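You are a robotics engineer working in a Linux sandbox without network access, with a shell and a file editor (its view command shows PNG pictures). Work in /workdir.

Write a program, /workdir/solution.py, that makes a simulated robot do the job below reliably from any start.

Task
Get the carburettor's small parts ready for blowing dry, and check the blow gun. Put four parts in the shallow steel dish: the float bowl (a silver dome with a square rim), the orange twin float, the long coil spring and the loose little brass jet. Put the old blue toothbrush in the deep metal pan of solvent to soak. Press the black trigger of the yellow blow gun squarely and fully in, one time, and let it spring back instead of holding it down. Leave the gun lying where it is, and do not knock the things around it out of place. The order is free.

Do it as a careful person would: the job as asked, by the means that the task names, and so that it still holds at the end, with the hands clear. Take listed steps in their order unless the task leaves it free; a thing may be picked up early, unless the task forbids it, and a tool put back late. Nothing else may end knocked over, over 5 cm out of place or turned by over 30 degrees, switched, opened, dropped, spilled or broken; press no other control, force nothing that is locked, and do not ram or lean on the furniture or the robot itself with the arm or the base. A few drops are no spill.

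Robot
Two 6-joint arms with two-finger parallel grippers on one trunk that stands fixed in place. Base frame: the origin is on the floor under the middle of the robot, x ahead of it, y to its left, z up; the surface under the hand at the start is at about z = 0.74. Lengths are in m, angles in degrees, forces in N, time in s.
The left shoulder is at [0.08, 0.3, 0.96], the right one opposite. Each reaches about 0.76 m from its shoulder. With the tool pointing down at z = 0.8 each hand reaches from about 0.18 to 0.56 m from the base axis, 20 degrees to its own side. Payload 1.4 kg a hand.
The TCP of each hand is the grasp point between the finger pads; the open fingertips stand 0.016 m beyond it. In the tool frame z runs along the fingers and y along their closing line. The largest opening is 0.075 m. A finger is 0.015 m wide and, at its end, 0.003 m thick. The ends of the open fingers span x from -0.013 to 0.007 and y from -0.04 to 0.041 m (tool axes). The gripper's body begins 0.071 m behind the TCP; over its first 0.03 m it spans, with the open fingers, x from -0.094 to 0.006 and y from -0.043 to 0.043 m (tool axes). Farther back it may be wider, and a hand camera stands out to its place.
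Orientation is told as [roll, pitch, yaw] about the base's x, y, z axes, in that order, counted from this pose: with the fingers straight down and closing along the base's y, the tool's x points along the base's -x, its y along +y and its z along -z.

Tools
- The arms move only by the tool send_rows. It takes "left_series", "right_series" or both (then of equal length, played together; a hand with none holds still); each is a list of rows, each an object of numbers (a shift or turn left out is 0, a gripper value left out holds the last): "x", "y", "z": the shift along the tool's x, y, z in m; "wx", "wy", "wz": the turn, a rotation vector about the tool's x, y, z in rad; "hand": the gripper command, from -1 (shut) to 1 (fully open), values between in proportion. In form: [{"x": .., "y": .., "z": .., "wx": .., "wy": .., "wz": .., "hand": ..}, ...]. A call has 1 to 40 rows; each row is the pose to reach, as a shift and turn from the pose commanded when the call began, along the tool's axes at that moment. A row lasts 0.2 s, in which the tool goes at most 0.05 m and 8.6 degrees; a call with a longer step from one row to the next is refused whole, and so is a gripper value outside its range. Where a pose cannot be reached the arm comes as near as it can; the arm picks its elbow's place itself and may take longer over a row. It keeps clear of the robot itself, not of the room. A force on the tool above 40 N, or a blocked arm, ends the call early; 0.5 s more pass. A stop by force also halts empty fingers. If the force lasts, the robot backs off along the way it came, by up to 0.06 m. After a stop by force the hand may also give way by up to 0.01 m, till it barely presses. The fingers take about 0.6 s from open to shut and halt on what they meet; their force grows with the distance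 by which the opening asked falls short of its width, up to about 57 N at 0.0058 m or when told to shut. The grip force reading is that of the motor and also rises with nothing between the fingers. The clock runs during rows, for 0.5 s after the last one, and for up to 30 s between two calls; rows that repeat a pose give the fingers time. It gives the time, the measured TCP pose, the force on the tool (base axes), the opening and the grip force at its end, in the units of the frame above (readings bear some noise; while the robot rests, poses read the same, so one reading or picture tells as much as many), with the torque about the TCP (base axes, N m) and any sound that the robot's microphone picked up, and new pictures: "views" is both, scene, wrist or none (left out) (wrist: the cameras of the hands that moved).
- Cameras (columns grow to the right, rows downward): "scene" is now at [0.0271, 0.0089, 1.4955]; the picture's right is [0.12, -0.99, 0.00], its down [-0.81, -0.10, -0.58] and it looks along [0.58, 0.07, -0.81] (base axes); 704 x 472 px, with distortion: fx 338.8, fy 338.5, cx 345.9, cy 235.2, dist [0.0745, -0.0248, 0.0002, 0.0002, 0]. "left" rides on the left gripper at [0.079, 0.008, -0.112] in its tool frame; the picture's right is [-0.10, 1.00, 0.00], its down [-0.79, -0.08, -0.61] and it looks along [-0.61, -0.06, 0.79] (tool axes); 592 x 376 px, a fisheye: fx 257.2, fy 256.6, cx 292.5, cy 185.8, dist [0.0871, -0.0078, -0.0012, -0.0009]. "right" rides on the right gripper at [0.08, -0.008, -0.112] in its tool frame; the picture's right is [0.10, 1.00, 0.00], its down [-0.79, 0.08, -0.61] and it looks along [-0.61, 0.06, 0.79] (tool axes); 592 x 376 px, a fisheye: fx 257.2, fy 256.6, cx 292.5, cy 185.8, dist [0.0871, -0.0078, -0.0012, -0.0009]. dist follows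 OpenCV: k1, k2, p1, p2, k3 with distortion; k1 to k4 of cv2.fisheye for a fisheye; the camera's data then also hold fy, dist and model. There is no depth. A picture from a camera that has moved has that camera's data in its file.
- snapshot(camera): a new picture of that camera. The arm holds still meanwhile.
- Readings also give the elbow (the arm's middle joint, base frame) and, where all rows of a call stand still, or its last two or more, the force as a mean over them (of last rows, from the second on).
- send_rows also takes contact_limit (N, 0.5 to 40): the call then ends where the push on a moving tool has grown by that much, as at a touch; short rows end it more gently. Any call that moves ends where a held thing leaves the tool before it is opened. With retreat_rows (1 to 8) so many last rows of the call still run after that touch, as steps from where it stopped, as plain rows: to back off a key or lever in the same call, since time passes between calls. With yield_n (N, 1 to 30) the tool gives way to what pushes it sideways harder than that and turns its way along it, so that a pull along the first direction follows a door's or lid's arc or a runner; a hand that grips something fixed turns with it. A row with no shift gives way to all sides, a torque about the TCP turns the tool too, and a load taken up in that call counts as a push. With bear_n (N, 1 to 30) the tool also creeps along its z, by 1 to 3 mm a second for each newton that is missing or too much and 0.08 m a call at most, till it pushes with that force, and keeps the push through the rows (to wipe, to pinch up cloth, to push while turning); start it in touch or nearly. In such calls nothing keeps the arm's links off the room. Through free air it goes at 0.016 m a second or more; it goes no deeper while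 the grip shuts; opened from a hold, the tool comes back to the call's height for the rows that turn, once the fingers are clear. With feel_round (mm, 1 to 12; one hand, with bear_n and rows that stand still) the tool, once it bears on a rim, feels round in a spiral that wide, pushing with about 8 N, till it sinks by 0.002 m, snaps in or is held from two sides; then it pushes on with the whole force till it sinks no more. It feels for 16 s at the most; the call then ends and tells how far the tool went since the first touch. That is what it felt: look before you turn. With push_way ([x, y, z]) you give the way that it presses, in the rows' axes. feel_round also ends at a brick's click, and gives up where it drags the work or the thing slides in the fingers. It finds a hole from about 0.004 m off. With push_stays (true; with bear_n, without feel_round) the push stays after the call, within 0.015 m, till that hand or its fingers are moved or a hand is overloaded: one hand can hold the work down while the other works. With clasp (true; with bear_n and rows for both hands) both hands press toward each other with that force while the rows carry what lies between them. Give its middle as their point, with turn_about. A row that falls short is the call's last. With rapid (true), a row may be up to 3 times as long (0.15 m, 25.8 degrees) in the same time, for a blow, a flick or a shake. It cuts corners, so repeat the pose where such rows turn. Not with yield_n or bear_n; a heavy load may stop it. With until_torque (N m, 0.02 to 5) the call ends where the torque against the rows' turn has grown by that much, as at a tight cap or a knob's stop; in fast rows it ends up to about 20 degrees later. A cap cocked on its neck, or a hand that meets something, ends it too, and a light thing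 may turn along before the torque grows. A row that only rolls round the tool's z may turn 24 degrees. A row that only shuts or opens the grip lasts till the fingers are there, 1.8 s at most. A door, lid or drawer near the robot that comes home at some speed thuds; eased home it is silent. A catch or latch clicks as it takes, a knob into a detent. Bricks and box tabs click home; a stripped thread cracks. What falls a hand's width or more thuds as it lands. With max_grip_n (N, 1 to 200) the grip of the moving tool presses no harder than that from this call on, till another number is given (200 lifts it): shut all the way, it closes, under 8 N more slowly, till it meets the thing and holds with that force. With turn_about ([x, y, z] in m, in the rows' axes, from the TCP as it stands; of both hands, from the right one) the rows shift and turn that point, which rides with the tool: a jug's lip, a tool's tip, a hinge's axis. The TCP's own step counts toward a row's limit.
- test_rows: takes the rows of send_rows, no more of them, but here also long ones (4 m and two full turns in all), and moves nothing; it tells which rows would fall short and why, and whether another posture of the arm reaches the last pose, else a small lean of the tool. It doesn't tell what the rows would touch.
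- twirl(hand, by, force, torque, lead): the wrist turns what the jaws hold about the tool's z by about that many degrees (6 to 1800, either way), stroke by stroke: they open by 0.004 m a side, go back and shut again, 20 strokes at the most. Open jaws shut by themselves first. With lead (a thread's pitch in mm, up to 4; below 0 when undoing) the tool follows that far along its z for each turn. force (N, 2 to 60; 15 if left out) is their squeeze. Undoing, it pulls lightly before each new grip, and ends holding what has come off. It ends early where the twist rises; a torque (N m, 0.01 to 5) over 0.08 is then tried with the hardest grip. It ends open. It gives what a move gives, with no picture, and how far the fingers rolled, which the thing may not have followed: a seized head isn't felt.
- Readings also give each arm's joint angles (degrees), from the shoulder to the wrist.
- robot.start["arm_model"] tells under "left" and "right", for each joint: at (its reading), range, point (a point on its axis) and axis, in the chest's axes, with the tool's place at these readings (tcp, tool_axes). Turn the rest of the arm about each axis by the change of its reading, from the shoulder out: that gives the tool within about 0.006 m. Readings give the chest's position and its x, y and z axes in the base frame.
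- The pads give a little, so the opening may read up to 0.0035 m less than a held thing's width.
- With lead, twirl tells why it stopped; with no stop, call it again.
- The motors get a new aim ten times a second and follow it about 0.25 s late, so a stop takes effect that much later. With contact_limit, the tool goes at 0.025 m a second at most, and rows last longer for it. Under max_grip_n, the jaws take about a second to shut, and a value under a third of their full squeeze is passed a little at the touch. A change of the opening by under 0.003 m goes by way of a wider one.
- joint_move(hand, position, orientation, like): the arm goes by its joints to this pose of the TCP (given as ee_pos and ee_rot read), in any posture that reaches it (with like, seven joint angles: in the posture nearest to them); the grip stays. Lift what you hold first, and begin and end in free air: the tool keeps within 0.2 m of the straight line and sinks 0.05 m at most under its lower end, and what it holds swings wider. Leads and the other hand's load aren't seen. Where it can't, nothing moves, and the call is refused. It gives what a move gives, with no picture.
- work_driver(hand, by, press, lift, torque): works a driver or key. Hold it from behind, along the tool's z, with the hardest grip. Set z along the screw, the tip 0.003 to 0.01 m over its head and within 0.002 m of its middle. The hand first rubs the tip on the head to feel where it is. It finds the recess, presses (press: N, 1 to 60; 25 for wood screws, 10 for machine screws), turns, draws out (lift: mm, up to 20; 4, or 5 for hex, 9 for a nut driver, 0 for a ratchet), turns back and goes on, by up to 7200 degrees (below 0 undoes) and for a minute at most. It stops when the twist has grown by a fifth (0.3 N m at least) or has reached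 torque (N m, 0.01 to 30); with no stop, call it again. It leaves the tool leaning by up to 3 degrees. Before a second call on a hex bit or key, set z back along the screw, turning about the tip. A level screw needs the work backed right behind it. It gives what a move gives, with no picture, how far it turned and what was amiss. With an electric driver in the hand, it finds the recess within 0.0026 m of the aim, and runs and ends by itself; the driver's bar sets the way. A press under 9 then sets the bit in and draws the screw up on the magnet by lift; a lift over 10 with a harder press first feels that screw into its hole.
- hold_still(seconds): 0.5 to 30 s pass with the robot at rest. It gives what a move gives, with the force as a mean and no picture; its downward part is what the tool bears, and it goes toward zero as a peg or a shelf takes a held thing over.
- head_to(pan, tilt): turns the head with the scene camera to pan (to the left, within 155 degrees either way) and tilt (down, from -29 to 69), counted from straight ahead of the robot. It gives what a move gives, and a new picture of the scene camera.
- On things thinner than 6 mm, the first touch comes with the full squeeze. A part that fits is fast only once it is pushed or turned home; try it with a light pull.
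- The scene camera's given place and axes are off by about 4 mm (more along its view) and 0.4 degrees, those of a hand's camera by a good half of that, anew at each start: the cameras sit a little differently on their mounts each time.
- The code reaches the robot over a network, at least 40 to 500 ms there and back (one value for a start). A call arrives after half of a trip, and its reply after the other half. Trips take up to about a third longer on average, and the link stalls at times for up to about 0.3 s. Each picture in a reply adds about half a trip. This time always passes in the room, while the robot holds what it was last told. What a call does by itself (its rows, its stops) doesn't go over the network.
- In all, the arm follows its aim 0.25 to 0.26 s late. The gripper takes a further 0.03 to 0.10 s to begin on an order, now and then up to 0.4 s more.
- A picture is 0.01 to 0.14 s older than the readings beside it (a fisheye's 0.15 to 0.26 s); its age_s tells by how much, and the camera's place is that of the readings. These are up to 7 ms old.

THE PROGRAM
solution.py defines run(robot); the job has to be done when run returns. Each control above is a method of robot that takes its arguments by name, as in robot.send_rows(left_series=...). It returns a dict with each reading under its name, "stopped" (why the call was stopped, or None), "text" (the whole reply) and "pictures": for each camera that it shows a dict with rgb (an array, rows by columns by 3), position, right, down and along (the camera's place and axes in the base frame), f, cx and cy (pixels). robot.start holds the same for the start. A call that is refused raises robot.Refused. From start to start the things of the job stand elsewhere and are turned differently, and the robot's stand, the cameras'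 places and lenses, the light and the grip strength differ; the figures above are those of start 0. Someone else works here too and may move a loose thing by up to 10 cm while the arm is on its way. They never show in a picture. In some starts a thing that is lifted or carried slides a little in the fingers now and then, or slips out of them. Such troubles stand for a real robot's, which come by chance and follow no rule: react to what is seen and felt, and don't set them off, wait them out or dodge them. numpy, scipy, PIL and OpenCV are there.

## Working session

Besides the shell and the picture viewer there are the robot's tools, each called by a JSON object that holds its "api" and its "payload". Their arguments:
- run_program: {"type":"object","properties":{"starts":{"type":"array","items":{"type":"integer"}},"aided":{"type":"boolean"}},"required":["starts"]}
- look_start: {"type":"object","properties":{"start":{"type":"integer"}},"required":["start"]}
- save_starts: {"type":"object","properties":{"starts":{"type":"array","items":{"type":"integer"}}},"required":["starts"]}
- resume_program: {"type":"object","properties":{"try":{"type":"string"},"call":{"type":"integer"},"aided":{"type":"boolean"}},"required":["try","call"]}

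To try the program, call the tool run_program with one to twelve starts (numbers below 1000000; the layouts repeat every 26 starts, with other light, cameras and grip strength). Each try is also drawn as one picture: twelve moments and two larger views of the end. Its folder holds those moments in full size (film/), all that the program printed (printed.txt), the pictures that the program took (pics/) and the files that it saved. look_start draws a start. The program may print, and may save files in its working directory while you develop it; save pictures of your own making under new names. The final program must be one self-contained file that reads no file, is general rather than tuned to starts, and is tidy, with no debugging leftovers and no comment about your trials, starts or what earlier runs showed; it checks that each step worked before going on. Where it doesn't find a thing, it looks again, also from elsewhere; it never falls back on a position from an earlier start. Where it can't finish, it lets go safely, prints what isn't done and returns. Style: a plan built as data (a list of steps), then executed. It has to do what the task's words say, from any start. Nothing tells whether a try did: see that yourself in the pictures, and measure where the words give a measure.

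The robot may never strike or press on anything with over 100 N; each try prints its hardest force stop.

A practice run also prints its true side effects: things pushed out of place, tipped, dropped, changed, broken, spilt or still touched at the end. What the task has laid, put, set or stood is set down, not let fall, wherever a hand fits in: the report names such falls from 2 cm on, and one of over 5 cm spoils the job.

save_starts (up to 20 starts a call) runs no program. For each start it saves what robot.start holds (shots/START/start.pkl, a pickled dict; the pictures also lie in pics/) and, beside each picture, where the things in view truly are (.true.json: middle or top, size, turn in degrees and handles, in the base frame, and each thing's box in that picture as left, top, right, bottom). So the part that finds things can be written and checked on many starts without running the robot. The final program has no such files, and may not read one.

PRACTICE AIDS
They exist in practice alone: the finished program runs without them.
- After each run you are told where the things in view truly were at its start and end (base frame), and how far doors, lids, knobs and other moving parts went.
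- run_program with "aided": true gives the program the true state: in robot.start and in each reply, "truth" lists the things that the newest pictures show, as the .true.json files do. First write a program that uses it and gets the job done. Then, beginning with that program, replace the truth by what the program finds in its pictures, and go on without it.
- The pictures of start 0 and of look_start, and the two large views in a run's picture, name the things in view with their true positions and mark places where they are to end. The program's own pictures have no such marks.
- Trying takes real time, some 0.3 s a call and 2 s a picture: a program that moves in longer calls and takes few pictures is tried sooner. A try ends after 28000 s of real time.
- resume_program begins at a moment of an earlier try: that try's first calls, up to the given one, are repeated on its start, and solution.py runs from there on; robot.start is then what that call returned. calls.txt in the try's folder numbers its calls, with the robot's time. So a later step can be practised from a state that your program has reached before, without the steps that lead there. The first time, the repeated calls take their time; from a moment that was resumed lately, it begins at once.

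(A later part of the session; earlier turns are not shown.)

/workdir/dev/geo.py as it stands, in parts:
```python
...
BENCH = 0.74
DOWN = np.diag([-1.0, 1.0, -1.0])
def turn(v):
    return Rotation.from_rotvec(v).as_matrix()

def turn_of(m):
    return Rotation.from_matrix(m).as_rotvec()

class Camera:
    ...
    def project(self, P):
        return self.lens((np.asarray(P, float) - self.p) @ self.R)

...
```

View /workdir/tmp/m.png

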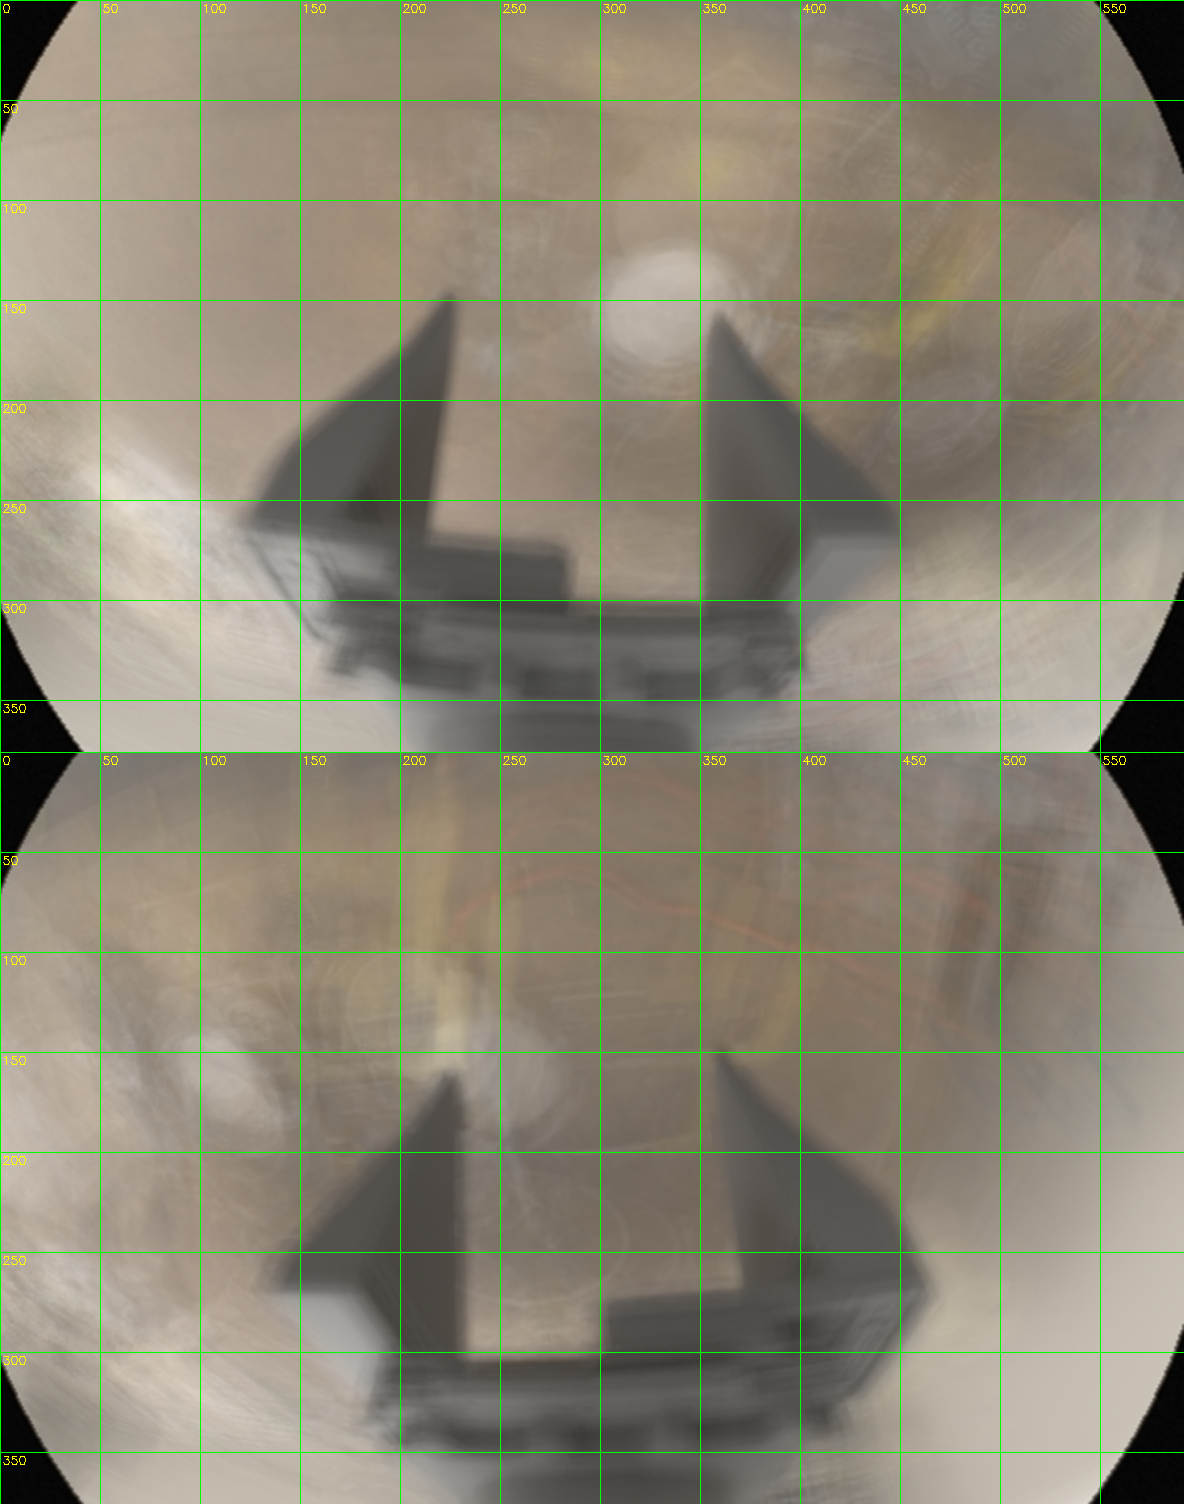

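```bash
cd /workdir; cat > dev/reg.py <<'E'
from geo import *
from scipy.optimize import least_squares
X1,Y1,RES=1.0,0.65,0.002
NX,NY=440,650
GX,GY=np.meshgrid(X1-RES*np.arange(NX),Y1-RES*np.arange(NY),indexing='ij')
GRID=np.stack([GX,GY,np.full_like(GX,BENCH)],-1)
def handmask(cam,side):
    m=np.full((cam.h,cam.w),255,np.uint8)
    poly=np.array([[225,135],[236,145],[224,262],[290,265],[290,290],[343,290],[347,150],[362,146],[462,265],[410,330],[410,376],[150,376],[110,262],[140,212]])
    if side=='left': poly[:,0]=585-poly[:,0]
    cv2.fillPoly(m,[poly],0)
    v,u=np.mgrid[:cam.h,:cam.w]
    m[np.hypot(u-cam.c[0],v-cam.c[1])>308]=0
    return m
def grain(cam,mask,sig=(1.0,5.0)):
    px=cam.project(GRID).astype(np.float32)
    g=np.log(cv2.GaussianBlur(cam.rgb.astype(np.float32),(0,0),0.7)+8)
    g=np.dstack([g.mean(2),1.5*(g[...,0]-g[...,2])])
    o=cv2.remap(g,px[...,0],px[...,1],cv2.INTER_LINEAR)
    m=(cv2.remap(mask,px[...,0],px[...,1],cv2.INTER_LINEAR)>250)
    d=GRID-cam.p; r=np.linalg.norm(d,axis=2)
    m&=r*r/(cam.p[2]-BENCH)/cam.f[0]<0.007
    w=m.astype(np.float32)
    bl=lambda s:cv2.GaussianBlur(o*w[...,None],(0,0),s)/(cv2.GaussianBlur(w,(0,0),s)[...,None]+1e-4)
    t=bl(sig[0])-bl(sig[1])
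    e=np.sqrt(cv2.GaussianBlur((t*t).sum(2)*w,(0,0),3)/(cv2.GaussianBlur(w,(0,0),3)+1e-4)+0.015**2)
    return t/e[...,None]*w[...,None],m
def register(cam,mask,ref,refm,tcp):
    p0,R0=cam.p.copy(),cam.R.copy()
    x=np.zeros(6)
    def setp(x):
        Q=turn(x[3:]); cam.R=Q@R0; cam.p=tcp+x[:3]+Q@(p0-tcp)
    for S,H in ((40,14),(10,12),(4,12)):
        t,m=grain(cam,mask)
        cover=cv2.blur(m.astype(np.float32),(2*H+1,2*H+1))
        rp=cv2.copyMakeBorder(ref,S,S,S,S,cv2.BORDER_CONSTANT)
        A=[];B=[];C=[]
        for i in range(H,NX-H,12):
            for j in range(H,NY-H,12):
                if cover[i,j]<0.85: continue
                r=cv2.matchTemplate(rp[i-H:i+H+1+2*S,j-H:j+H+1+2*S],t[i-H:i+H+1,j-H:j+H+1],cv2.TM_CCORR_NORMED)
                _,v,_,(b,a)=cv2.minMaxLoc(r)
                if v<0.4 or not(0<a<2*S and 0<b<2*S): continue
                da=0.5*(r[a-1,b]-r[a+1,b])/(r[a-1,b]-2*v+r[a+1,b]-1e-9); db=0.5*(r[a,b-1]-r[a,b+1])/(r[a,b-1]-2*v+r[a,b+1]-1e-9)
                A.append(GRID[i,j]);B.append(GRID[i,j]-RES*np.array([a+da-S,b+db-S,0]));C.append(v)
        A=np.array(A);B=np.array(B)
        if len(A)<8: return None
        rays=(A-cam.p)@cam.R
        def res(x):
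            setp(x); d=rays@cam.R.T
            return (cam.p+d*((BENCH-cam.p[2])/d[:,2])[:,None]-B)[:,:2]
        if S==40:
            best=-1
            u=rays@R0.T;u/=np.linalg.norm(u,axis=1)[:,None]; v=B-p0; v/=np.linalg.norm(v,axis=1)[:,None]
            rng=np.random.default_rng(0)
            for _ in range(200):
                k=rng.choice(len(u),2,replace=False)
                Q=Rotation.align_vectors(v[k],u[k])[0]
                inl=np.linalg.norm(Q.apply(u)-v,axis=1)<0.02
                if inl.sum()>best: best=inl.sum();w=inl.astype(float)
        else: w=1/(1+(np.linalg.norm(res(x),axis=1)/0.006)**2)
        for sc in (0.004,0.002,0.0015,0.0015):
            x=least_squares(lambda x:np.r_[(res(x)*w[:,None]).ravel()/0.002,x[:3]/0.01,x[3:]/0.08],x).x
            e=np.linalg.norm(res(x),axis=1); w=1/(1+(e/sc)**2)
    setp(x)
    return x,(e<0.002).sum(),len(e),np.median(e)
if __name__=='__main__':
    import pickle,time
    for s in range(20):
        d=pickle.load(open(f'shots/{s}/start.pkl','rb'))
        sc=Camera(d['pictures']['scene'])
        ref,refm=grain(sc,np.full((sc.h,sc.w),255,np.uint8))
        for h in ('left','right'):
            c=Camera(d['pictures'][h]); t0=time.time()
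            r=register(c,handmask(c,h),ref,refm,np.array(d[h+'_ee_pos']))
            print(s,h,d[h+'_ee_pos'],r and (np.round(r[0][:3]*1000,1),np.round(np.degrees(r[0][3:]),1),int(r[1]),r[2],round(float(r[3]*1000),2)),round(time.time()-t0,2))
E
python3 dev/reg.py
```

```text
0 left [0.3978, 0.2998, 0.8847] (array([12.4,  3.4,  3.3]), array([-0.1,  0.1, -0.1]), 179, 254, 1.25) 2.06
0 right [0.3981, -0.303, 0.8841] (array([ 9.9, -0.4,  3.9]), array([2.1, 3.7, 3. ]), 208, 275, 0.83) 1.93
1 left [0.306, 0.3003, 1.0322] (array([ 0.7, -0.5, -1.3]), array([ 1.9,  0.7, -1.6]), 439, 558, 0.76) 1.9
1 right [0.2478, -0.4756, 1.0311] (array([-4.8, -8.9, -5. ]), array([-2. , -3.9,  2.4]), 412, 484, 0.75) 1.73
2 left [0.2375, 0.1335, 1.0339] (array([ 2.7,  7.4, -2.9]), array([ 1.7,  0.5, -1.4]), 410, 499, 0.75) 2.08
2 right [0.3956, -0.3026, 0.8844] (array([ 1.1,  1.9, -2.4]), array([-1.1, -2.2,  2.8]), 211, 247, 0.5) 1.12
3 left [0.3982, 0.3013, 0.8859] (array([5.3, 9. , 0.6]), array([0.9, 1.5, 3.9]), 190, 267, 0.94) 1.15
3 right [0.3976, -0.3033, 0.8847] (array([ 2.6,  9. , -0.6]), array([-0.3,  0.2, -0.4]), 153, 241, 1.14) 1.11
4 left [0.3068, 0.2999, 1.0319] (array([-2.3,  2.4,  4.8]), array([0.7, 1.2, 2.5]), 440, 577, 1.03) 1.81
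4 right [0.2545, -0.4689, 1.0309] (array([-3. ,  7.2,  5.2]), array([ 2.7, -0.6,  0.2]), 415, 458, 0.56) 1.54
5 left [0.3057, 0.3002, 1.0326] (array([-4.8, -6.8,  0.6]), array([ 1.8, -0.1, -5.6]), 374, 467, 0.86) 2.39
5 right [0.2387, -0.1308, 1.0337] (array([-2.4, -4.1, -5.4]), array([-0.4, -0.8,  1. ]), 396, 532, 0.92) 2.42
6 left [0.3058, 0.3002, 1.0318] (array([-2.4,  2. ,  3.5]), array([-0.3, -0.7,  1. ]), 433, 577, 1.06) 1.86
6 right [0.2478, -0.4756, 1.0309] (array([-0.6,  8.2, -0.9]), array([ 1.2, -0.8, -3.2]), 418, 478, 0.69) 1.54
7 left [0.3048, 0.2997, 1.0317] (array([-4. , -2.2, -2. ]), array([-0.1, -3.4, -2. ]), 408, 505, 0.8) 1.91
7 right [0.2497, -0.1083, 1.0324] (array([ 0.6, -1.3, -3.1]), array([-1.2, -0.3,  1.4]), 453, 563, 0.62) 2.47
8 left [0.2473, 0.1182, 1.033] (array([0.4, 5.9, 1.5]), array([ 0.5,  0.8, -0.5]), 421, 519, 0.84) 2.92
8 right [0.397, -0.2996, 0.8845] (array([-0.4,  3.5, -3.6]), array([ 1. , -0.9,  2.8]), 212, 251, 0.55) 1.54
9 left [0.2444, 0.1198, 1.0333] (array([-1.7, 11.6, -2. ]), array([ 1.7,  0.5, -2.2]), 338, 437, 0.86) 2.81
9 right [0.2415, -0.1323, 1.0363] (array([-4.2,  3.6,  0.1]), array([-0.6, -0.5,  0.3]), 369, 466, 0.68) 2.15
10 left [0.3069, 0.3, 1.0327] (array([ 3.9, 10.3,  6.3]), array([ 1.6,  2. , -0.2]), 378, 518, 1.19) 2.03
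10 right [0.2842, -0.1742, 1.0329] (array([ 0.1, -6.3,  3.8]), array([-1.2,  2. , -1.5]), 456, 618, 0.9) 2.71
11 left [0.3034, 0.3, 1.032] (array([ 2.5, -4.2, -0.2]), array([-1.4, -5. ,  3.1]), 379, 487, 0.74) 2.46
11 right [0.2803, -0.1796, 1.0331] (array([ 6. ,  1.8, -2.1]), array([-0.3, -1.8,  1.6]), 492, 653, 0.9) 2.73
12 left [0.25, 0.1068, 1.0324] (array([ 7.6, 10.6,  0.8]), array([ 2.4, -1.1,  0.6]), 424, 510, 0.68) 2.9
12 right [0.398, -0.3031, 0.8847] (array([ 7.1, -0.3,  3.4]), array([ 1.3,  2. , -1.3]), 152, 190, 0.55) 1.49
13 left [0.2454, 0.1191, 1.0334] (array([-4.1,  1.8,  2.4]), array([-1.2, -1. ,  0. ]), 439, 542, 0.65) 2.77
13 right [0.3976, -0.2999, 0.8842] (array([-2.5, -3.4,  2. ]), array([-0.5,  1.7, -1.5]), 183, 217, 0.66) 1.48
14 left [0.2457, 0.1163, 1.0331] (array([ 3.6, 10.2, -1.6]), array([1.3, 0. , 0.2]), 376, 490, 0.78) 2.8
14 right [0.2468, -0.1149, 1.0333] (array([10.3,  3.4,  0.9]), array([-3. , -1.5,  2.4]), 378, 483, 0.67) 2.76
15 left [0.3982, 0.2997, 0.8857] (array([ 4.1, -4.5,  0.5]), array([-2.2,  1.1, -3.4]), 172, 253, 1.38) 1.51
15 right [0.3974, -0.3027, 0.8847] (array([ 4.8, -1.5,  3.3]), array([-0.6,  1.4, -2.3]), 154, 214, 1.0) 1.63
16 left [0.3057, 0.3026, 1.032] (array([-0.3,  5.5,  8.4]), array([-0.2, -1.3, -0.6]), 406, 563, 0.98) 2.1
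16 right [0.2417, -0.477, 1.0319] (array([-1.9, 10.4, -5.1]), array([1.1, 0.2, 1.4]), 368, 428, 0.64) 1.64
17 left [0.3981, 0.3006, 0.8853] (array([ 6.6,  9.5, -2.9]), array([0.2, 0.7, 3.1]), 168, 226, 0.96) 1.29
17 right [0.3982, -0.3008, 0.8845] (array([ 1.1, 14.4, -3.3]), array([-2.4,  0.8,  0. ]), 136, 191, 0.9) 1.46
18 left [0.3052, 0.3003, 1.0313] (array([ 4.4,  5. , -2. ]), array([ 2.2, -3.4,  3.4]), 380, 463, 0.74) 2.43
18 right [0.2508, -0.1091, 1.0323] (array([-4.1,  1.8,  5.5]), array([-1.1, -1.1, -1.4]), 478, 581, 0.65) 2.83
19 left [0.3981, 0.3004, 0.8842] (array([7.4, 2.8, 3.3]), array([-1.1,  2.1,  0.5]), 179, 271, 1.24) 1.48
19 right [0.2903, -0.1712, 1.0356] (array([ 1.9,  3.4, -1.8]), array([ 2.4, -1.8, -2.1]), 510, 675, 0.92) 2.26
```

```bash
cd /workdir; cat > dev/kin.py <<'E'
from geo import *
SIGN = {"left": 1.0, "right": -1.0}
UPPER, FORE, BEND, WRIST, HAND, CRANK = 0.264, 0.2522, np.radians(13.76), 0.074, 0.1663, 0.044
def about(axis, a):
    a = np.asarray(a, float)
    m = np.zeros(a.shape + (3, 3))
    i, j = (axis + 1) % 3, (axis + 2) % 3
    m[..., axis, axis] = 1
    m[..., i, i] = m[..., j, j] = np.cos(a)
    m[..., j, i] = np.sin(a)
    m[..., i, j] = -np.sin(a)
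    return m
def forward(side, q):
    s = SIGN[side]
    a, b, c, d, e, f = np.moveaxis(np.asarray(q, float), -1, 0)
    r = 0.02 + UPPER * np.sin(b) + FORE * np.sin(b + c - BEND) + WRIST * np.sin(b + c + d)
    z = 0.96 + UPPER * np.cos(b) + FORE * np.cos(b + c - BEND) + WRIST * np.cos(b + c + d)
    R = about(2, -s * a) @ about(1, b + c + d - np.pi) @ about(0, s * (e - np.pi / 2)) @ about(2, s * f) @ DOWN
    w = np.stack([0.06 + r * np.cos(a), s * (0.3 - r * np.sin(a)), z], -1)
    return w + R @ np.array([CRANK, 0, HAND]), R
def inverse(side, p, R):
    s = SIGN[side]
    w = p - R @ np.array([CRANK, 0, HAND]) - np.array([0.06, 0.3 * s, 0.96])
    az = np.arctan2(w[..., 1], w[..., 0])
    M = about(2, -az) @ R @ DOWN
    pitch = np.arctan2(M[..., 0, 2], M[..., 2, 2])
    roll = -np.arcsin(np.clip(M[..., 1, 2], -1, 1))
    spin = np.arctan2(M[..., 1, 0], M[..., 1, 1])
    r = np.hypot(w[..., 0], w[..., 1]) - 0.02 + WRIST * np.sin(pitch)
    z = w[..., 2] + WRIST * np.cos(pitch)
    span = np.hypot(r, z)
    bend = np.arccos(np.clip((span ** 2 - UPPER ** 2 - FORE ** 2) / (2 * UPPER * FORE), -1, 1))
    b = np.arctan2(r, z) - np.arctan2(FORE * np.sin(bend), UPPER + FORE * np.cos(bend))
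    c = bend + BEND
    return np.stack([-s * az, b, c, pitch + np.pi - b - c, np.pi / 2 + s * roll, s * spin], -1)
E
cat > dev/x_common.py <<'E'
import pickle, time
class Rig:
    def __init__(self, robot):
        self.robot=robot; self.r=robot.start; self.log=[('start',{},robot.start)]
    def call(self,name,tag='',**kw):
        t0=time.time()
        r=getattr(self.robot,name)(**kw)
        self.log.append((name+' '+tag,kw,r))
        if 'left_ee_pos' in r: self.r=r
        return r
    def pose(self,h):
        return np.array(self.r[h+'_ee_pos']),Rotation.from_euler('xyz',self.r[h+'_ee_rot'],degrees=True).as_matrix()@DOWN
    def show(self,h,tag,p=None,R=None):
        p1,R1=self.pose(h); r=self.r
        e='' if p is None else f"err {np.round((p1-p)*1000,1)} {np.round(np.degrees(turn_of(R1@R.T)),1)}"
        print(len(self.log)-1,tag,h,r['clock'],r[h+'_ee_pos'],e,'F',r[h+'_ft_force'],'w',r[h+'_gripper_width'],r[h+'_gripper_force'],r['stopped'])
    def go(self,h,p,R,hand=None,step=0.03,rest=0,tag='',**kw):
        p=np.array(p,float)
        p0,R0=self.pose(h)
        d=R0.T@(p-p0); w=turn_of(R0.T@R)
        n=int(max(np.linalg.norm(d)/step,np.degrees(np.linalg.norm(w))/7))+1
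        rows=[dict(zip(('x','y','z','wx','wy','wz'),map(float,np.r_[d,w]*min(1,(k+1)/n)))) for k in range(n+rest)]
        if hand is not None:
            for r in rows: r['hand']=hand
        r=self.call('send_rows',tag,**{h+'_series':rows},**kw)
        self.show(h,tag,p,R)
        return r
    def save(self):
        pickle.dump(self.log,open('log.pkl','wb'))
def ori(yaw=0,tilt=0,roll=0):
    return about(2,np.radians(yaw))@about(1,-np.radians(tilt))@about(0,np.radians(roll))@DOWN
E
cat > dev/x1.py <<'E'
def run(robot):
    g=Rig(robot)
    try:
        g.go('left',[0.22,0.42,1.0],ori(35))
        g.go('right',[0.22,-0.42,1.0],ori(-35))
        r=g.call('head_to',pan=0,tilt=60); print(r['text'])
        g.go('right',[0.32,-0.23,0.9],ori(0),views='wrist')
        g.go('right',[0.32,-0.23,0.82],ori(0),views='wrist')
        g.go('right',[0.32,-0.23,0.82],ori(0))
        g.go('right',[0.32,-0.23,0.82],ori(0),views='wrist')
        r=g.call('snapshot',camera='right'); print(r['text'],r.keys())
        g.go('right',[0.39,-0.23,0.80],ori(0),views='wrist')
        g.go('right',[0.39,-0.23,0.83],ori(0))
        g.go('right',[0.32,-0.22,0.82],ori(90),views='wrist')
        g.go('right',[0.32,-0.24,0.82],ori(-80),views='wrist')
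        g.go('right',[0.48,-0.2,0.83],ori(0))
        g.go('right',[0.50,-0.2,0.79],ori(0),views='wrist')
        g.go('right',[0.48,-0.19,0.79],ori(80),views='wrist')
        g.go('right',[0.45,-0.2,0.85],ori(0))
        r=g.go('right',[0.27,-0.16,0.85],ori(0),views='wrist'); print(r['text'])
        r=g.go('right',[0.27,-0.16,0.79],ori(0),views='wrist'); 
        for x in (0.02,0.03,0.04,0.06,0.08):
            print(x,g.call('test_rows',right_series=[{'x':x}])['text'])
            print(x,g.call('test_rows',right_series=[{'z':0.03},{'x':x,'z':0.03}]))
        g.go('right',[0.30,-0.16,0.95],ori(0))
        g.go('right',[0.22,-0.42,1.0],ori(-35))
        g.go('left',[0.5,0.2,0.9],ori(0),views='wrist')
        g.go('left',[0.5,0.2,0.8],ori(0,10),views='wrist')
        g.go('left',[0.5,0.17,0.8],ori(-90),views='wrist')
        g.go('left',[0.37,0.15,0.8],ori(0),views='wrist')
        g.go('left',[0.30,0.15,0.8],ori(0),views='wrist')
        g.go('left',[0.28,0.03,0.78],ori(0),views='wrist')
        g.go('left',[0.28,0.03,0.78],ori(0),hand=0,rest=3,views='wrist')
        g.go('left',[0.28,0.03,0.78],ori(0),hand=-1,rest=3,views='wrist')
        g.go('left',[0.33,0.05,0.95],ori(0),hand=1)
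        g.go('left',[0.55,-0.02,0.90],ori(-35,25),views='wrist')
        g.go('left',[0.50,0.02,0.90],ori(-35,5),views='wrist')
        g.go('left',[0.38,0.12,0.93],ori(0))
        g.go('right',[0.38,-0.1,1.0],ori(60,40))
        g.go('right',[0.37,-0.04,0.98],ori(90,60),views='both')
        g.go('left',[0.38,0.12,0.93],ori(-90),views='scene')
        g.call('snapshot',camera='right')
        g.go('left',[0.38,0.12,0.93],ori(-90),hand=-1,rest=4)
        g.call('snapshot',camera='right')
    finally:
        g.save()
E
cat > dev/mk.sh <<'E'
#!/bin/bash
cd /workdir/dev; cat "$@" | grep -v '^from \(geo\|kin\|reg\) import' > ../solution.py
E
chmod +x dev/mk.sh; dev/mk.sh geo.py kin.py x_common.py x1.py; cd dev; python3 -c "
from kin import *
import pickle
for s in range(6):
    d=pickle.load(open(f'../shots/{s}/start.pkl','rb'))
    for h in SIGN:
        q=np.radians(np.delete(d['arm_model'][h]['at'],2)); p,R=forward(h,q)
        print(np.round(p-d[h+'_ee_pos'],4),np.abs(inverse(h,p,R)-q).max())
"
```

```text
[ 0.     -0.0001  0.    ] 3.3306690738754696e-16
[-0.      0.      0.0001] 2.7755575615628914e-16
[-0.0001  0.0001  0.0002] 6.661338147750939e-16
[ 0.      0.0002 -0.0001] 1.3322676295501878e-15
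[-0.0002  0.     -0.    ] 1.1102230246251565e-15
[ 0.0001  0.0001 -0.    ] 6.661338147750939e-16
[ 0.     -0.0003 -0.0001] 2.220446049250313e-16
[-0.0002  0.0001 -0.    ] 4.996003610813204e-16
[-0.      0.0002  0.0002] 2.220446049250313e-16
[0.0002 0.0002 0.0002] 8.881784197001252e-16
[ 0.0001 -0.     -0.0001] 2.220446049250313e-16
[-0.0001 -0.0001 -0.    ] 2.220446049250313e-16
```

{"api": "run_program", "payload": {"starts": [11], "aided": true}}

```text
start 11: the program ran to its end; ended at 80 s after 48 calls; force stops 0; side effects: none; picture: runs/003_start11/film.png
truly, at the start (base frame, m): float bowl middle [0.32, -0.23, 0.76], turned -90.0 degrees; steel parts dish middle [0.35, -0.08, 0.761], turned -90.0 degrees; twin float middle [0.48, -0.197, 0.749], turned -90.0 degrees; slide spring middle [0.24, -0.16, 0.748], turned 0.0 degrees; main jet middle [0.246, 0.03, 0.743], turned -90.0 degrees; old toothbrush middle [0.5, 0.2, 0.748], turned 0.0 degrees; wash pan middle [0.55, -0.02, 0.791], turned -90.0 degrees; blow gun trigger middle [0.314, 0.138, 0.75], turned to -0.0 degrees (shut 0.0, open 18.0); blow gun middle [0.3, 0.119, 0.75], turned -91.0 degrees; fallen leaf middle [0.22, -0.07, 0.742], turned 153.0 degrees; fallen leaf middle [0.155, -0.158, 0.742], turned -125.0 degrees; sweet wrapper middle [0.433, -0.241, 0.74], its own corners [[0.411, -0.244, 0.74], [0.449, -0.255, 0.74], [0.454, -0.238, 0.74], [0.416, -0.226, 0.74]], 100% lying open; vice jaw middle [0.11, 0.53, 0.81], slid to 0.0 (shut 0.0, open 0.08); vice screw bar middle [0.035, 0.53, 0.786], turned to 0.0 degrees (shut 0.0, open 200.0)
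truly, at the end (base frame, m): float bowl middle [0.32, -0.23, 0.76], turned -90.0 degrees; steel parts dish middle [0.35, -0.08, 0.761], turned -90.0 degrees; twin float middle [0.48, -0.197, 0.749], turned -90.0 degrees; slide spring middle [0.24, -0.16, 0.748], turned 0.0 degrees; main jet middle [0.246, 0.03, 0.743], turned -90.0 degrees; old toothbrush middle [0.5, 0.2, 0.748], turned 0.0 degrees; wash pan middle [0.548, -0.018, 0.791], turned -92.0 degrees; blow gun trigger middle [0.314, 0.138, 0.75], turned to -0.0 degrees (shut 0.0, open 18.0); blow gun middle [0.3, 0.119, 0.75], turned -91.0 degrees; fallen leaf middle [0.22, -0.07, 0.742], turned 153.0 degrees; sweet wrapper middle [0.433, -0.241, 0.74], its own corners [[0.411, -0.244, 0.74], [0.449, -0.255, 0.74], [0.454, -0.238, 0.74], [0.416, -0.226, 0.74]], 100% lying open; pebble middle [0.412, -0.253, 0.742], turned -40.0 degrees; bottle cap middle [0.77, 0.2, 0.933], turned -90.0 degrees; solvent bottle middle [0.77, 0.2, 0.839], turned -90.0 degrees
truly, parts that move: blow gun trigger turns from 0 (shut) to 18 (open) degrees: -0 at the start, -0 to -0 on the way, -0 at the end; vice jaw slides from 0 (shut) to 80 (open) mm: 0 at the start, 0 to 0 on the way, 0 at the end; vice screw bar turns from 0 (shut) to 200 (open) degrees: 0 at the start, 0 to 0 on the way, 0 at the end
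, 0.81], 'moves': 'slides', 'axis': [-1.0, 0.0, 0.0], 'now': 0.0, 'shut_open': [0.0, 0.08]}, {'name': 'vice screw bar', 'centre': [0.035, 0.53, 0.786], 'handles': [[0.033, 0.53, 0.786]], 'moves': 'turns', 'axis': [-1.0, 0.0, 0.0], 'pivot': [0.051, 0.53, 0.786], 'now': 0.0, 'shut_open': [0.0, 200.0]}, {'name': 'blow gun', 'centre': [0.3, 0.119, 0.75], 'size': [0.167, 0.12, 0.021], 'yaw': -91.0, 'tilt': 0, 'foot_top_z': [0.74, 0.761]}], 'pictures': {}}
29  right 40.7 [0.2954, -0.1588, 0.9432] err [-4.6  1.2 -6.8] [-0.5  1.1  0.1] F [-3.4, -1.0, -2.1] w 0.075 0.0 None
30  right 43.4 [0.2215, -0.421, 1.0009] err [ 1.5 -1.   0.9] [-0.1 -0.7  0.1] F [-1.1, 2.6, -2.3] w 0.075 0.0 None
31  left 46.9 [0.4975, 0.2009, 0.8946] err [-2.5  0.9 -5.4] [0.3 1.2 0.4] F [12.5, -2.2, 0.9] w 0.075 0.1 None
32  left 48.5 [0.5044, 0.1989, 0.8071] err [ 4.4 -1.1  7.1] [-1.  -1.5  0. ] F [-3.3, 1.2, 1.0] w 0.075 0.1 None
33  left 51.9 [0.5046, 0.1695, 0.8048] err [ 4.6 -0.5  4.8] [ 0.1 -1.  -0.2] F [0.8, -0.4, 1.0] w 0.075 0.1 None
34  left 55.2 [0.3663, 0.1526, 0.7932] err [-3.7  2.6 -6.8] [ 0.8  1.6 -0.5] F [3.3, -1.5, -1.9] w 0.075 0.1 None
35  left 56.6 [0.3005, 0.1487, 0.8017] err [ 0.5 -1.3  1.7] [-0.  -0.3 -0.2] F [4.1, -1.9, -1.1] w 0.075 0.0 None
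36  left 58.4 [0.2786, 0.0298, 0.7834] err [-1.4 -0.2  3.4] [-0.5 -0.5  0.1] F [-3.4, 4.8, 1.1] w 0.075 0.0 None
37  left 60.0 [0.2801, 0.0296, 0.7798] err [ 0.1 -0.4 -0.2] [-0.1 -0.1  0.3] F [-2.5, 2.0, 1.0] w 0.038 0.0 None
38  left 61.5 [0.2805, 0.0294, 0.7797] err [ 0.5 -0.6 -0.3] [0.2 0.2 0.3] F [-2.2, 1.3, 1.2] w 0.0 43.8 None
39  left 63.5 [0.3292, 0.0496, 0.9429] err [-0.8 -0.4 -7.1] [ 0.7  0.9 -0.2] F [-2.4, 1.6, -3.2] w 0.075 0.1 None
40  left 65.6 [0.5017, -0.0041, 0.9095] err [-48.3  15.9   9.5] [2.4 5.6 7.3] F [1.7, -1.4, -1.0] w 0.075 0.1 None
41  left 66.6 [0.5001, -0.0025, 0.9022] err [  0.1 -22.5   2.2] [ -7.4 -10.6   7.1] F [5.6, -4.6, -2.1] w 0.075 0.1 None
42  left 68.6 [0.3882, 0.1176, 0.9364] err [ 8.2 -2.4  6.4] [-1.8 -3.3 -0.6] F [0.9, -0.9, 0.0] w 0.075 0.0 None
43  right 72.3 [0.3777, -0.1043, 1.0002] err [-2.3 -4.3  0.2] [-0.1  0.5 -0.8] F [-1.8, -1.9, -1.1] w 0.075 0.0 None
44  right 74.2 [0.3704, -0.0368, 0.9825] err [0.4 3.2 2.5] [ 0.  -0.3  0.5] F [-3.4, 0.8, 0.7] w 0.075 0.1 None
45  left 77.7 [0.3812, 0.1196, 0.9263] err [ 1.2 -0.4 -3.7] [0.1 1.4 0.6] F [5.4, -3.0, 1.9] w 0.075 0.0 None
47  left 79.7 [0.3783, 0.1211, 0.929] err [-1.7  1.1 -1. ] [-0.1  0.1 -0.1] F [0.9, 0.3, -1.4] w 0.0 42.3 None
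```

```bash
cd /workdir; ls runs/003_start11 runs/003_start11/pics | head -80 | tr '\n' ' '; cut -c1-420 runs/003_start11/printed.txt | grep -v "^left_\|^right_\|^chest\|^clock" | head -70; head -5 runs/003_start11/calls.txt
```

```text
runs/003_start11: calls.txt film film.png log.pkl pics printed.txt solution.py  runs/003_start11/pics: 000_left.json 000_left.png 000_right.json 000_right.png 000_scene.json 000_scene.png 003_scene.json 003_scene.png 004_right.json 004_right.png 005_right.json 005_right.png 007_right.json 007_right.png 009_right.json 009_right.png 010_right.json 010_right.png 012_right.json 012_right.png 014_right.json 014_right.png 017_right.json 017_right.png 018_right.json 018_right.png 021_right.json 021_right.png 023_right.json 023_right.png 037_left.json 037_left.png 039_left.json 039_left.png 040_left.json 040_left.png 041_left.json 041_left.png 043_left.json 043_left.png 044_left.json 044_left.png 045_left.json 045_left.png 046_left.json 046_left.png 049_left.json 049_left.png 050_left.json 050_left.png 055_right.json 055_right.png 055_scene.json 055_scene.png 056_scene.json 056_scene.png 057_right.json 057_right.png 059_right.json 059_right.png 1  left 2.0 [0.2201, 0.4198, 1.0011] err [ 0.1 -0.2  1.1] [0.1 0.2 0.2] F [0.0, 1.9, 1.3] w 0.075 0.0 None
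2  right 4.5 [0.2176, -0.4182, 0.9992] err [-2.4  1.8 -0.8] [ 0.2  0.3 -0. ] F [0.5, 0.6, 0.0] w 0.075 0.1 None
head pan, tilt: [0.0, 60.0]
4  right 8.2 [0.3202, -0.2336, 0.9014] err [ 0.2 -3.6  1.4] [ 0.  -0.2  0. ] F [-6.5, -1.3, -0.9] w 0.075 0.2 None
5  right 9.6 [0.3244, -0.2293, 0.823] err [4.4 0.7 3. ] [ 0.1 -0.9  0.3] F [-0.3, 0.1, 2.5] w 0.075 0.0 None
6  right 10.5 [0.3209, -0.23, 0.8196] err [ 0.9  0.  -0.4] [-0.2  0.1 -0.1] F [1.3, -1.9, 1.1] w 0.075 0.0 None
7  right 11.4 [0.3192, -0.2302, 0.8182] err [-0.8 -0.2 -1.8] [-0.1  0.3 -0.1] F [0.8, 0.0, 1.7] w 0.075 0.1 None
taken dict_keys(['stopped', 'text', 'taken', 'truth', 'pictures'])
9  right 13.1 [0.3869, -0.2283, 0.8009] err [-3.1  1.7  0.9] [-0.1  0.2 -0.3] F [-4.1, 0.1, 1.2] w 0.075 0.0 None
10  right 14.0 [0.3865, -0.2302, 0.821] err [-3.5 -0.2 -9. ] [-0.4  1.2  0.1] F [-0.1, 0.6, -2.9] w 0.075 0.1 None
11  right 17.3 [0.3244, -0.2221, 0.8232] err [ 4.4 -2.1  3.2] [ 0.3 -0.6 -0.3] F [0.0, -1.0, -0.9] w 0.075 0.2 None
12  right 23.1 [0.3205, -0.2382, 0.8201] err [0.5 1.8 0.1] [0.1 0.1 1. ] F [5.6, 0.5, -1.7] w 0.075 0.1 None
13  right 26.3 [0.4796, -0.2041, 0.8363] err [-0.4 -4.1  6.3] [ 0.2 -0.9 -1.3] F [-10.2, -2.1, -0.7] w 0.075 0.1 None
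14  right 27.4 [0.5005, -0.1998, 0.7918] err [0.5 0.2 1.8] [-0.   0.1  0.2] F [-11.6, -2.5, 0.3] w 0.075 0.1 None
15  right 30.6 [0.4919, -0.1936, 0.789] err [11.9 -3.6 -1. ] [-0.1 -2.  -1.4] F [6.8, -0.2, 1.0] w 0.075 0.1 None
16  right 33.7 [0.4404, -0.1959, 0.8426] err [-9.6  4.1 -7.4] [-0.3  2.6  2.4] F [10.3, 3.2, -0.8] w 0.075 0.1 None
17  right 35.6 [0.2711, -0.1589, 0.8535] err [1.1 1.1 3.5] [ 0.   0.4 -0.3] F [5.6, 1.8, -1.2] w 0.075 0.1 None
right joints allow a turn about the tool's z of: [90.0, -160.0]
head pan, tilt: [0.0, 60.0]
18  right 37.0 [0.272, -0.1582, 0.7935] err [2.  1.8 3.5] [ 0.6 -0.9 -0.3] F [-1.1, -1.9, 2.4] w 0.075 0.0 None
0.02 every row is in reach
0.02 {'stopped': None, 'text': 'every row is in reach', 'every row is in reach': '', 'truth': [{'name': 'float bowl', 'centre': [0.32, -0.23, 0.76], 'size': [0.061, 0.059, 0.04], 'yaw': -90.0, 'tilt': 0, 'foot_top_z': [0.74, 0.78]}, {'name': 'steel parts dish', 'centre': [0.35, -0.08, 0.761], 'size': [0.15, 0.146, 0.042], 'yaw': -90.0, 'tilt': 0, 'foot_top_z': [0.74, 0.782]}, {'name': 'twin float', 'centre': [0.48, -
0.03 every row is in reach
0.03 {'stopped': None, 'text': 'every row is in reach', 'every row is in reach': '', 'truth': [{'name': 'float bowl', 'centre': [0.32, -0.23, 0.76], 'size': [0.061, 0.059, 0.04], 'yaw': -90.0, 'tilt': 0, 'foot_top_z': [0.74, 0.78]}, {'name': 'steel parts dish', 'centre': [0.35, -0.08, 0.761], 'size': [0.15, 0.146, 0.042], 'yaw': -90.0, 'tilt': 0, 'foot_top_z': [0.74, 0.782]}, {'name': 'twin float', 'centre': [0.48, -
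0.04 every row is in reach
0.04 {'stopped': None, 'text': 'every row is in reach', 'every row is in reach': '', 'truth': [{'name': 'float bowl', 'centre': [0.32, -0.23, 0.76], 'size': [0.061, 0.059, 0.04], 'yaw': -90.0, 'tilt': 0, 'foot_top_z': [0.74, 0.78]}, {'name': 'steel parts dish', 'centre': [0.35, -0.08, 0.761], 'size': [0.15, 0.146, 0.042], 'yaw': -90.0, 'tilt': 0, 'foot_top_z': [0.74, 0.782]}, {'name': 'twin float', 'centre': [0.48, -
0.06 every row is in reach
0.06 {'stopped': None, 'text': 'every row is in reach', 'every row is in reach': '', 'truth': [{'name': 'float bowl', 'centre': [0.32, -0.23, 0.76], 'size': [0.061, 0.059, 0.04], 'yaw': -90.0, 'tilt': 0, 'foot_top_z': [0.74, 0.78]}, {'name': 'steel parts dish', 'centre': [0.35, -0.08, 0.761], 'size': [0.15, 0.146, 0.042], 'yaw': -90.0, 'tilt': 0, 'foot_top_z': [0.74, 0.782]}, {'name': 'twin float', 'centre': [0.48, -
0.08 every row is in reach
0.08 {'stopped': None, 'text': 'every row is in reach', 'every row is in reach': '', 'truth': [{'name': 'float bowl', 'centre': [0.32, -0.23, 0.76], 'size': [0.061, 0.059, 0.04], 'yaw': -90.0, 'tilt': 0, 'foot_top_z': [0.74, 0.78]}, {'name': 'steel parts dish', 'centre': [0.35, -0.08, 0.761], 'size': [0.15, 0.146, 0.042], 'yaw': -90.0, 'tilt': 0, 'foot_top_z': [0.74, 0.782]}, {'name': 'twin float', 'centre': [0.48, -
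29  right 40.7 [0.2954, -0.1588, 0.9432] err [-4.6  1.2 -6.8] [-0.5  1.1  0.1] F [-3.4, -1.0, -2.1] w 0.075 0.0 None
30  right 43.4 [0.2215, -0.421, 1.0009] err [ 1.5 -1.   0.9] [-0.1 -0.7  0.1] F [-1.1, 2.6, -2.3] w 0.075 0.0 None
31  left 46.9 [0.4975, 0.2009, 0.8946] err [-2.5  0.9 -5.4] [0.3 1.2 0.4] F [12.5, -2.2, 0.9] w 0.075 0.1 None
32  left 48.5 [0.5044, 0.1989, 0.8071] err [ 4.4 -1.1  7.1] [-1.  -1.5  0. ] F [-3.3, 1.2, 1.0] w 0.075 0.1 None
33  left 51.9 [0.5046, 0.1695, 0.8048] err [ 4.6 -0.5  4.8] [ 0.1 -1.  -0.2] F [0.8, -0.4, 1.0] w 0.075 0.1 None
34  left 55.2 [0.3663, 0.1526, 0.7932] err [-3.7  2.6 -6.8] [ 0.8  1.6 -0.5] F [3.3, -1.5, -1.9] w 0.075 0.1 None
35  left 56.6 [0.3005, 0.1487, 0.8017] err [ 0.5 -1.3  1.7] [-0.  -0.3 -0.2] F [4.1, -1.9, -1.1] w 0.075 0.0 None
36  left 58.4 [0.2786, 0.0298, 0.7834] err [-1.4 -0.2  3.4] [-0.5 -0.5  0.1] F [-3.4, 4.8, 1.1] w 0.075 0.0 None
37  left 60.0 [0.2801, 0.0296, 0.7798] err [ 0.1 -0.4 -0.2] [-0.1 -0.1  0.3] F [-2.5, 2.0, 1.0] w 0.038 0.0 None
38  left 61.5 [0.2805, 0.0294, 0.7797] err [ 0.5 -0.6 -0.3] [0.2 0.2 0.3] F [-2.2, 1.3, 1.2] w 0.0 43.8 None
39  left 63.5 [0.3292, 0.0496, 0.9429] err [-0.8 -0.4 -7.1] [ 0.7  0.9 -0.2] F [-2.4, 1.6, -3.2] w 0.075 0.1 None
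40  left 65.6 [0.5017, -0.0041, 0.9095] err [-48.3  15.9   9.5] [2.4 5.6 7.3] F [1.7, -1.4, -1.0] w 0.075 0.1 None
41  left 66.6 [0.5001, -0.0025, 0.9022] err [  0.1 -22.5   2.2] [ -7.4 -10.6   7.1] F [5.6, -4.6, -2.1] w 0.075 0.1 None
42  left 68.6 [0.3882, 0.1176, 0.9364] err [ 8.2 -2.4  6.4] [-1.8 -3.3 -0.6] F [0.9, -0.9, 0.0] w 0.075 0.0 None
43  right 72.3 [0.3777, -0.1043, 1.0002] err [-2.3 -4.3  0.2] [-0.1  0.5 -0.8] F [-1.8, -1.9, -1.1] w 0.075 0.0 None
44  right 74.2 [0.3704, -0.0368, 0.9825] err [0.4 3.2 2.5] [ 0.  -0.3  0.5] F [-3.4, 0.8, 0.7] w 0.075 0.1 None
45  left 77.7 [0.3812, 0.1196, 0.9263] err [ 1.2 -0.4 -3.7] [0.1 1.4 0.6] F [5.4, -3.0, 1.9] w 0.075 0.0 None
47  left 79.7 [0.3783, 0.1211, 0.929] err [-1.7  1.1 -1. ] [-0.1  0.1 -0.1] F [0.9, 0.3, -1.4] w 0.0 42.3 None
1 2.0 s send_rows
2 4.5 s send_rows
3 5.8 s head_to
4 8.2 s send_rows
5 9.6 s send_rows
```

View /workdir/runs/003_start11/film.png

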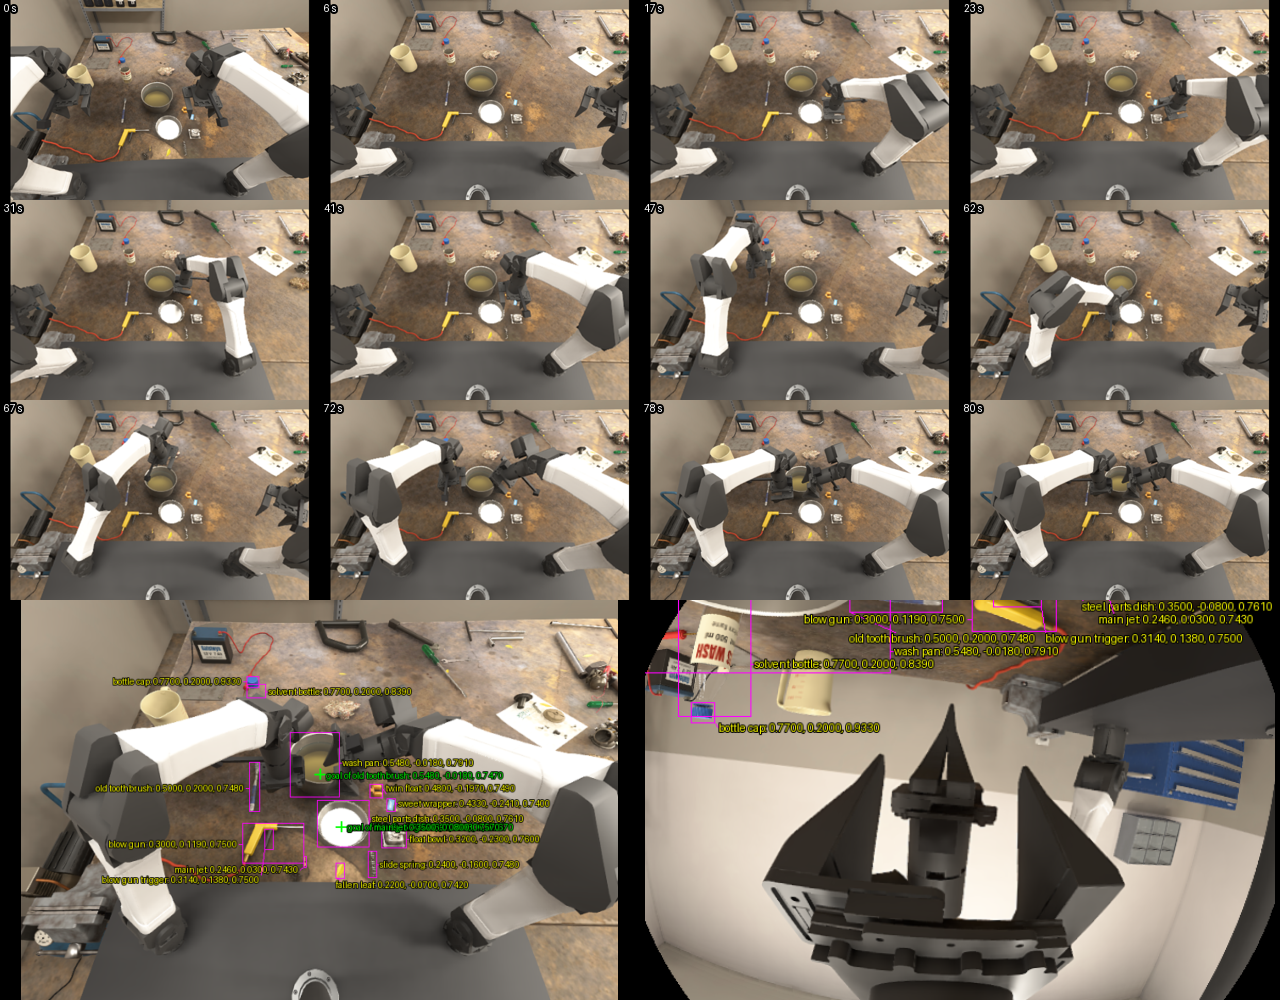

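```bash
cd /workdir; cat > dev/mont.py <<'E'
import sys,cv2,numpy as np,glob
def mont(ims,n,out='/workdir/tmp/m.png'):
    h=max(i.shape[0] for i in ims);w=max(i.shape[1] for i in ims)
    ims=[cv2.copyMakeBorder(i,0,h-i.shape[0],0,w-i.shape[1],0) for i in ims]
    while len(ims)%n: ims.append(np.zeros_like(ims[0]))
    cv2.imwrite(out,np.vstack([np.hstack(ims[i:i+n]) for i in range(0,len(ims),n)]))
if __name__=='__main__':
    d=sys.argv[1]; n=int(sys.argv[2]); sc=float(sys.argv[3]); ims=[]
    for k in sys.argv[4:]:
        for f in sorted(glob.glob(f'{d}/pics/{k}*.png')):
            i=cv2.resize(cv2.imread(f),None,fx=sc,fy=sc,interpolation=cv2.INTER_CUBIC if sc>1 else cv2.INTER_AREA); cv2.putText(i,f.split('/')[-1][:-4],(2,14),0,0.5,(0,255,255)); ims.append(i)
    mont(ims,n)
E
python3 dev/mont.py runs/003_start11 3 1 007 009 012 017 021 023 039 040 041 044 046 050
```

```text
(no output)
```

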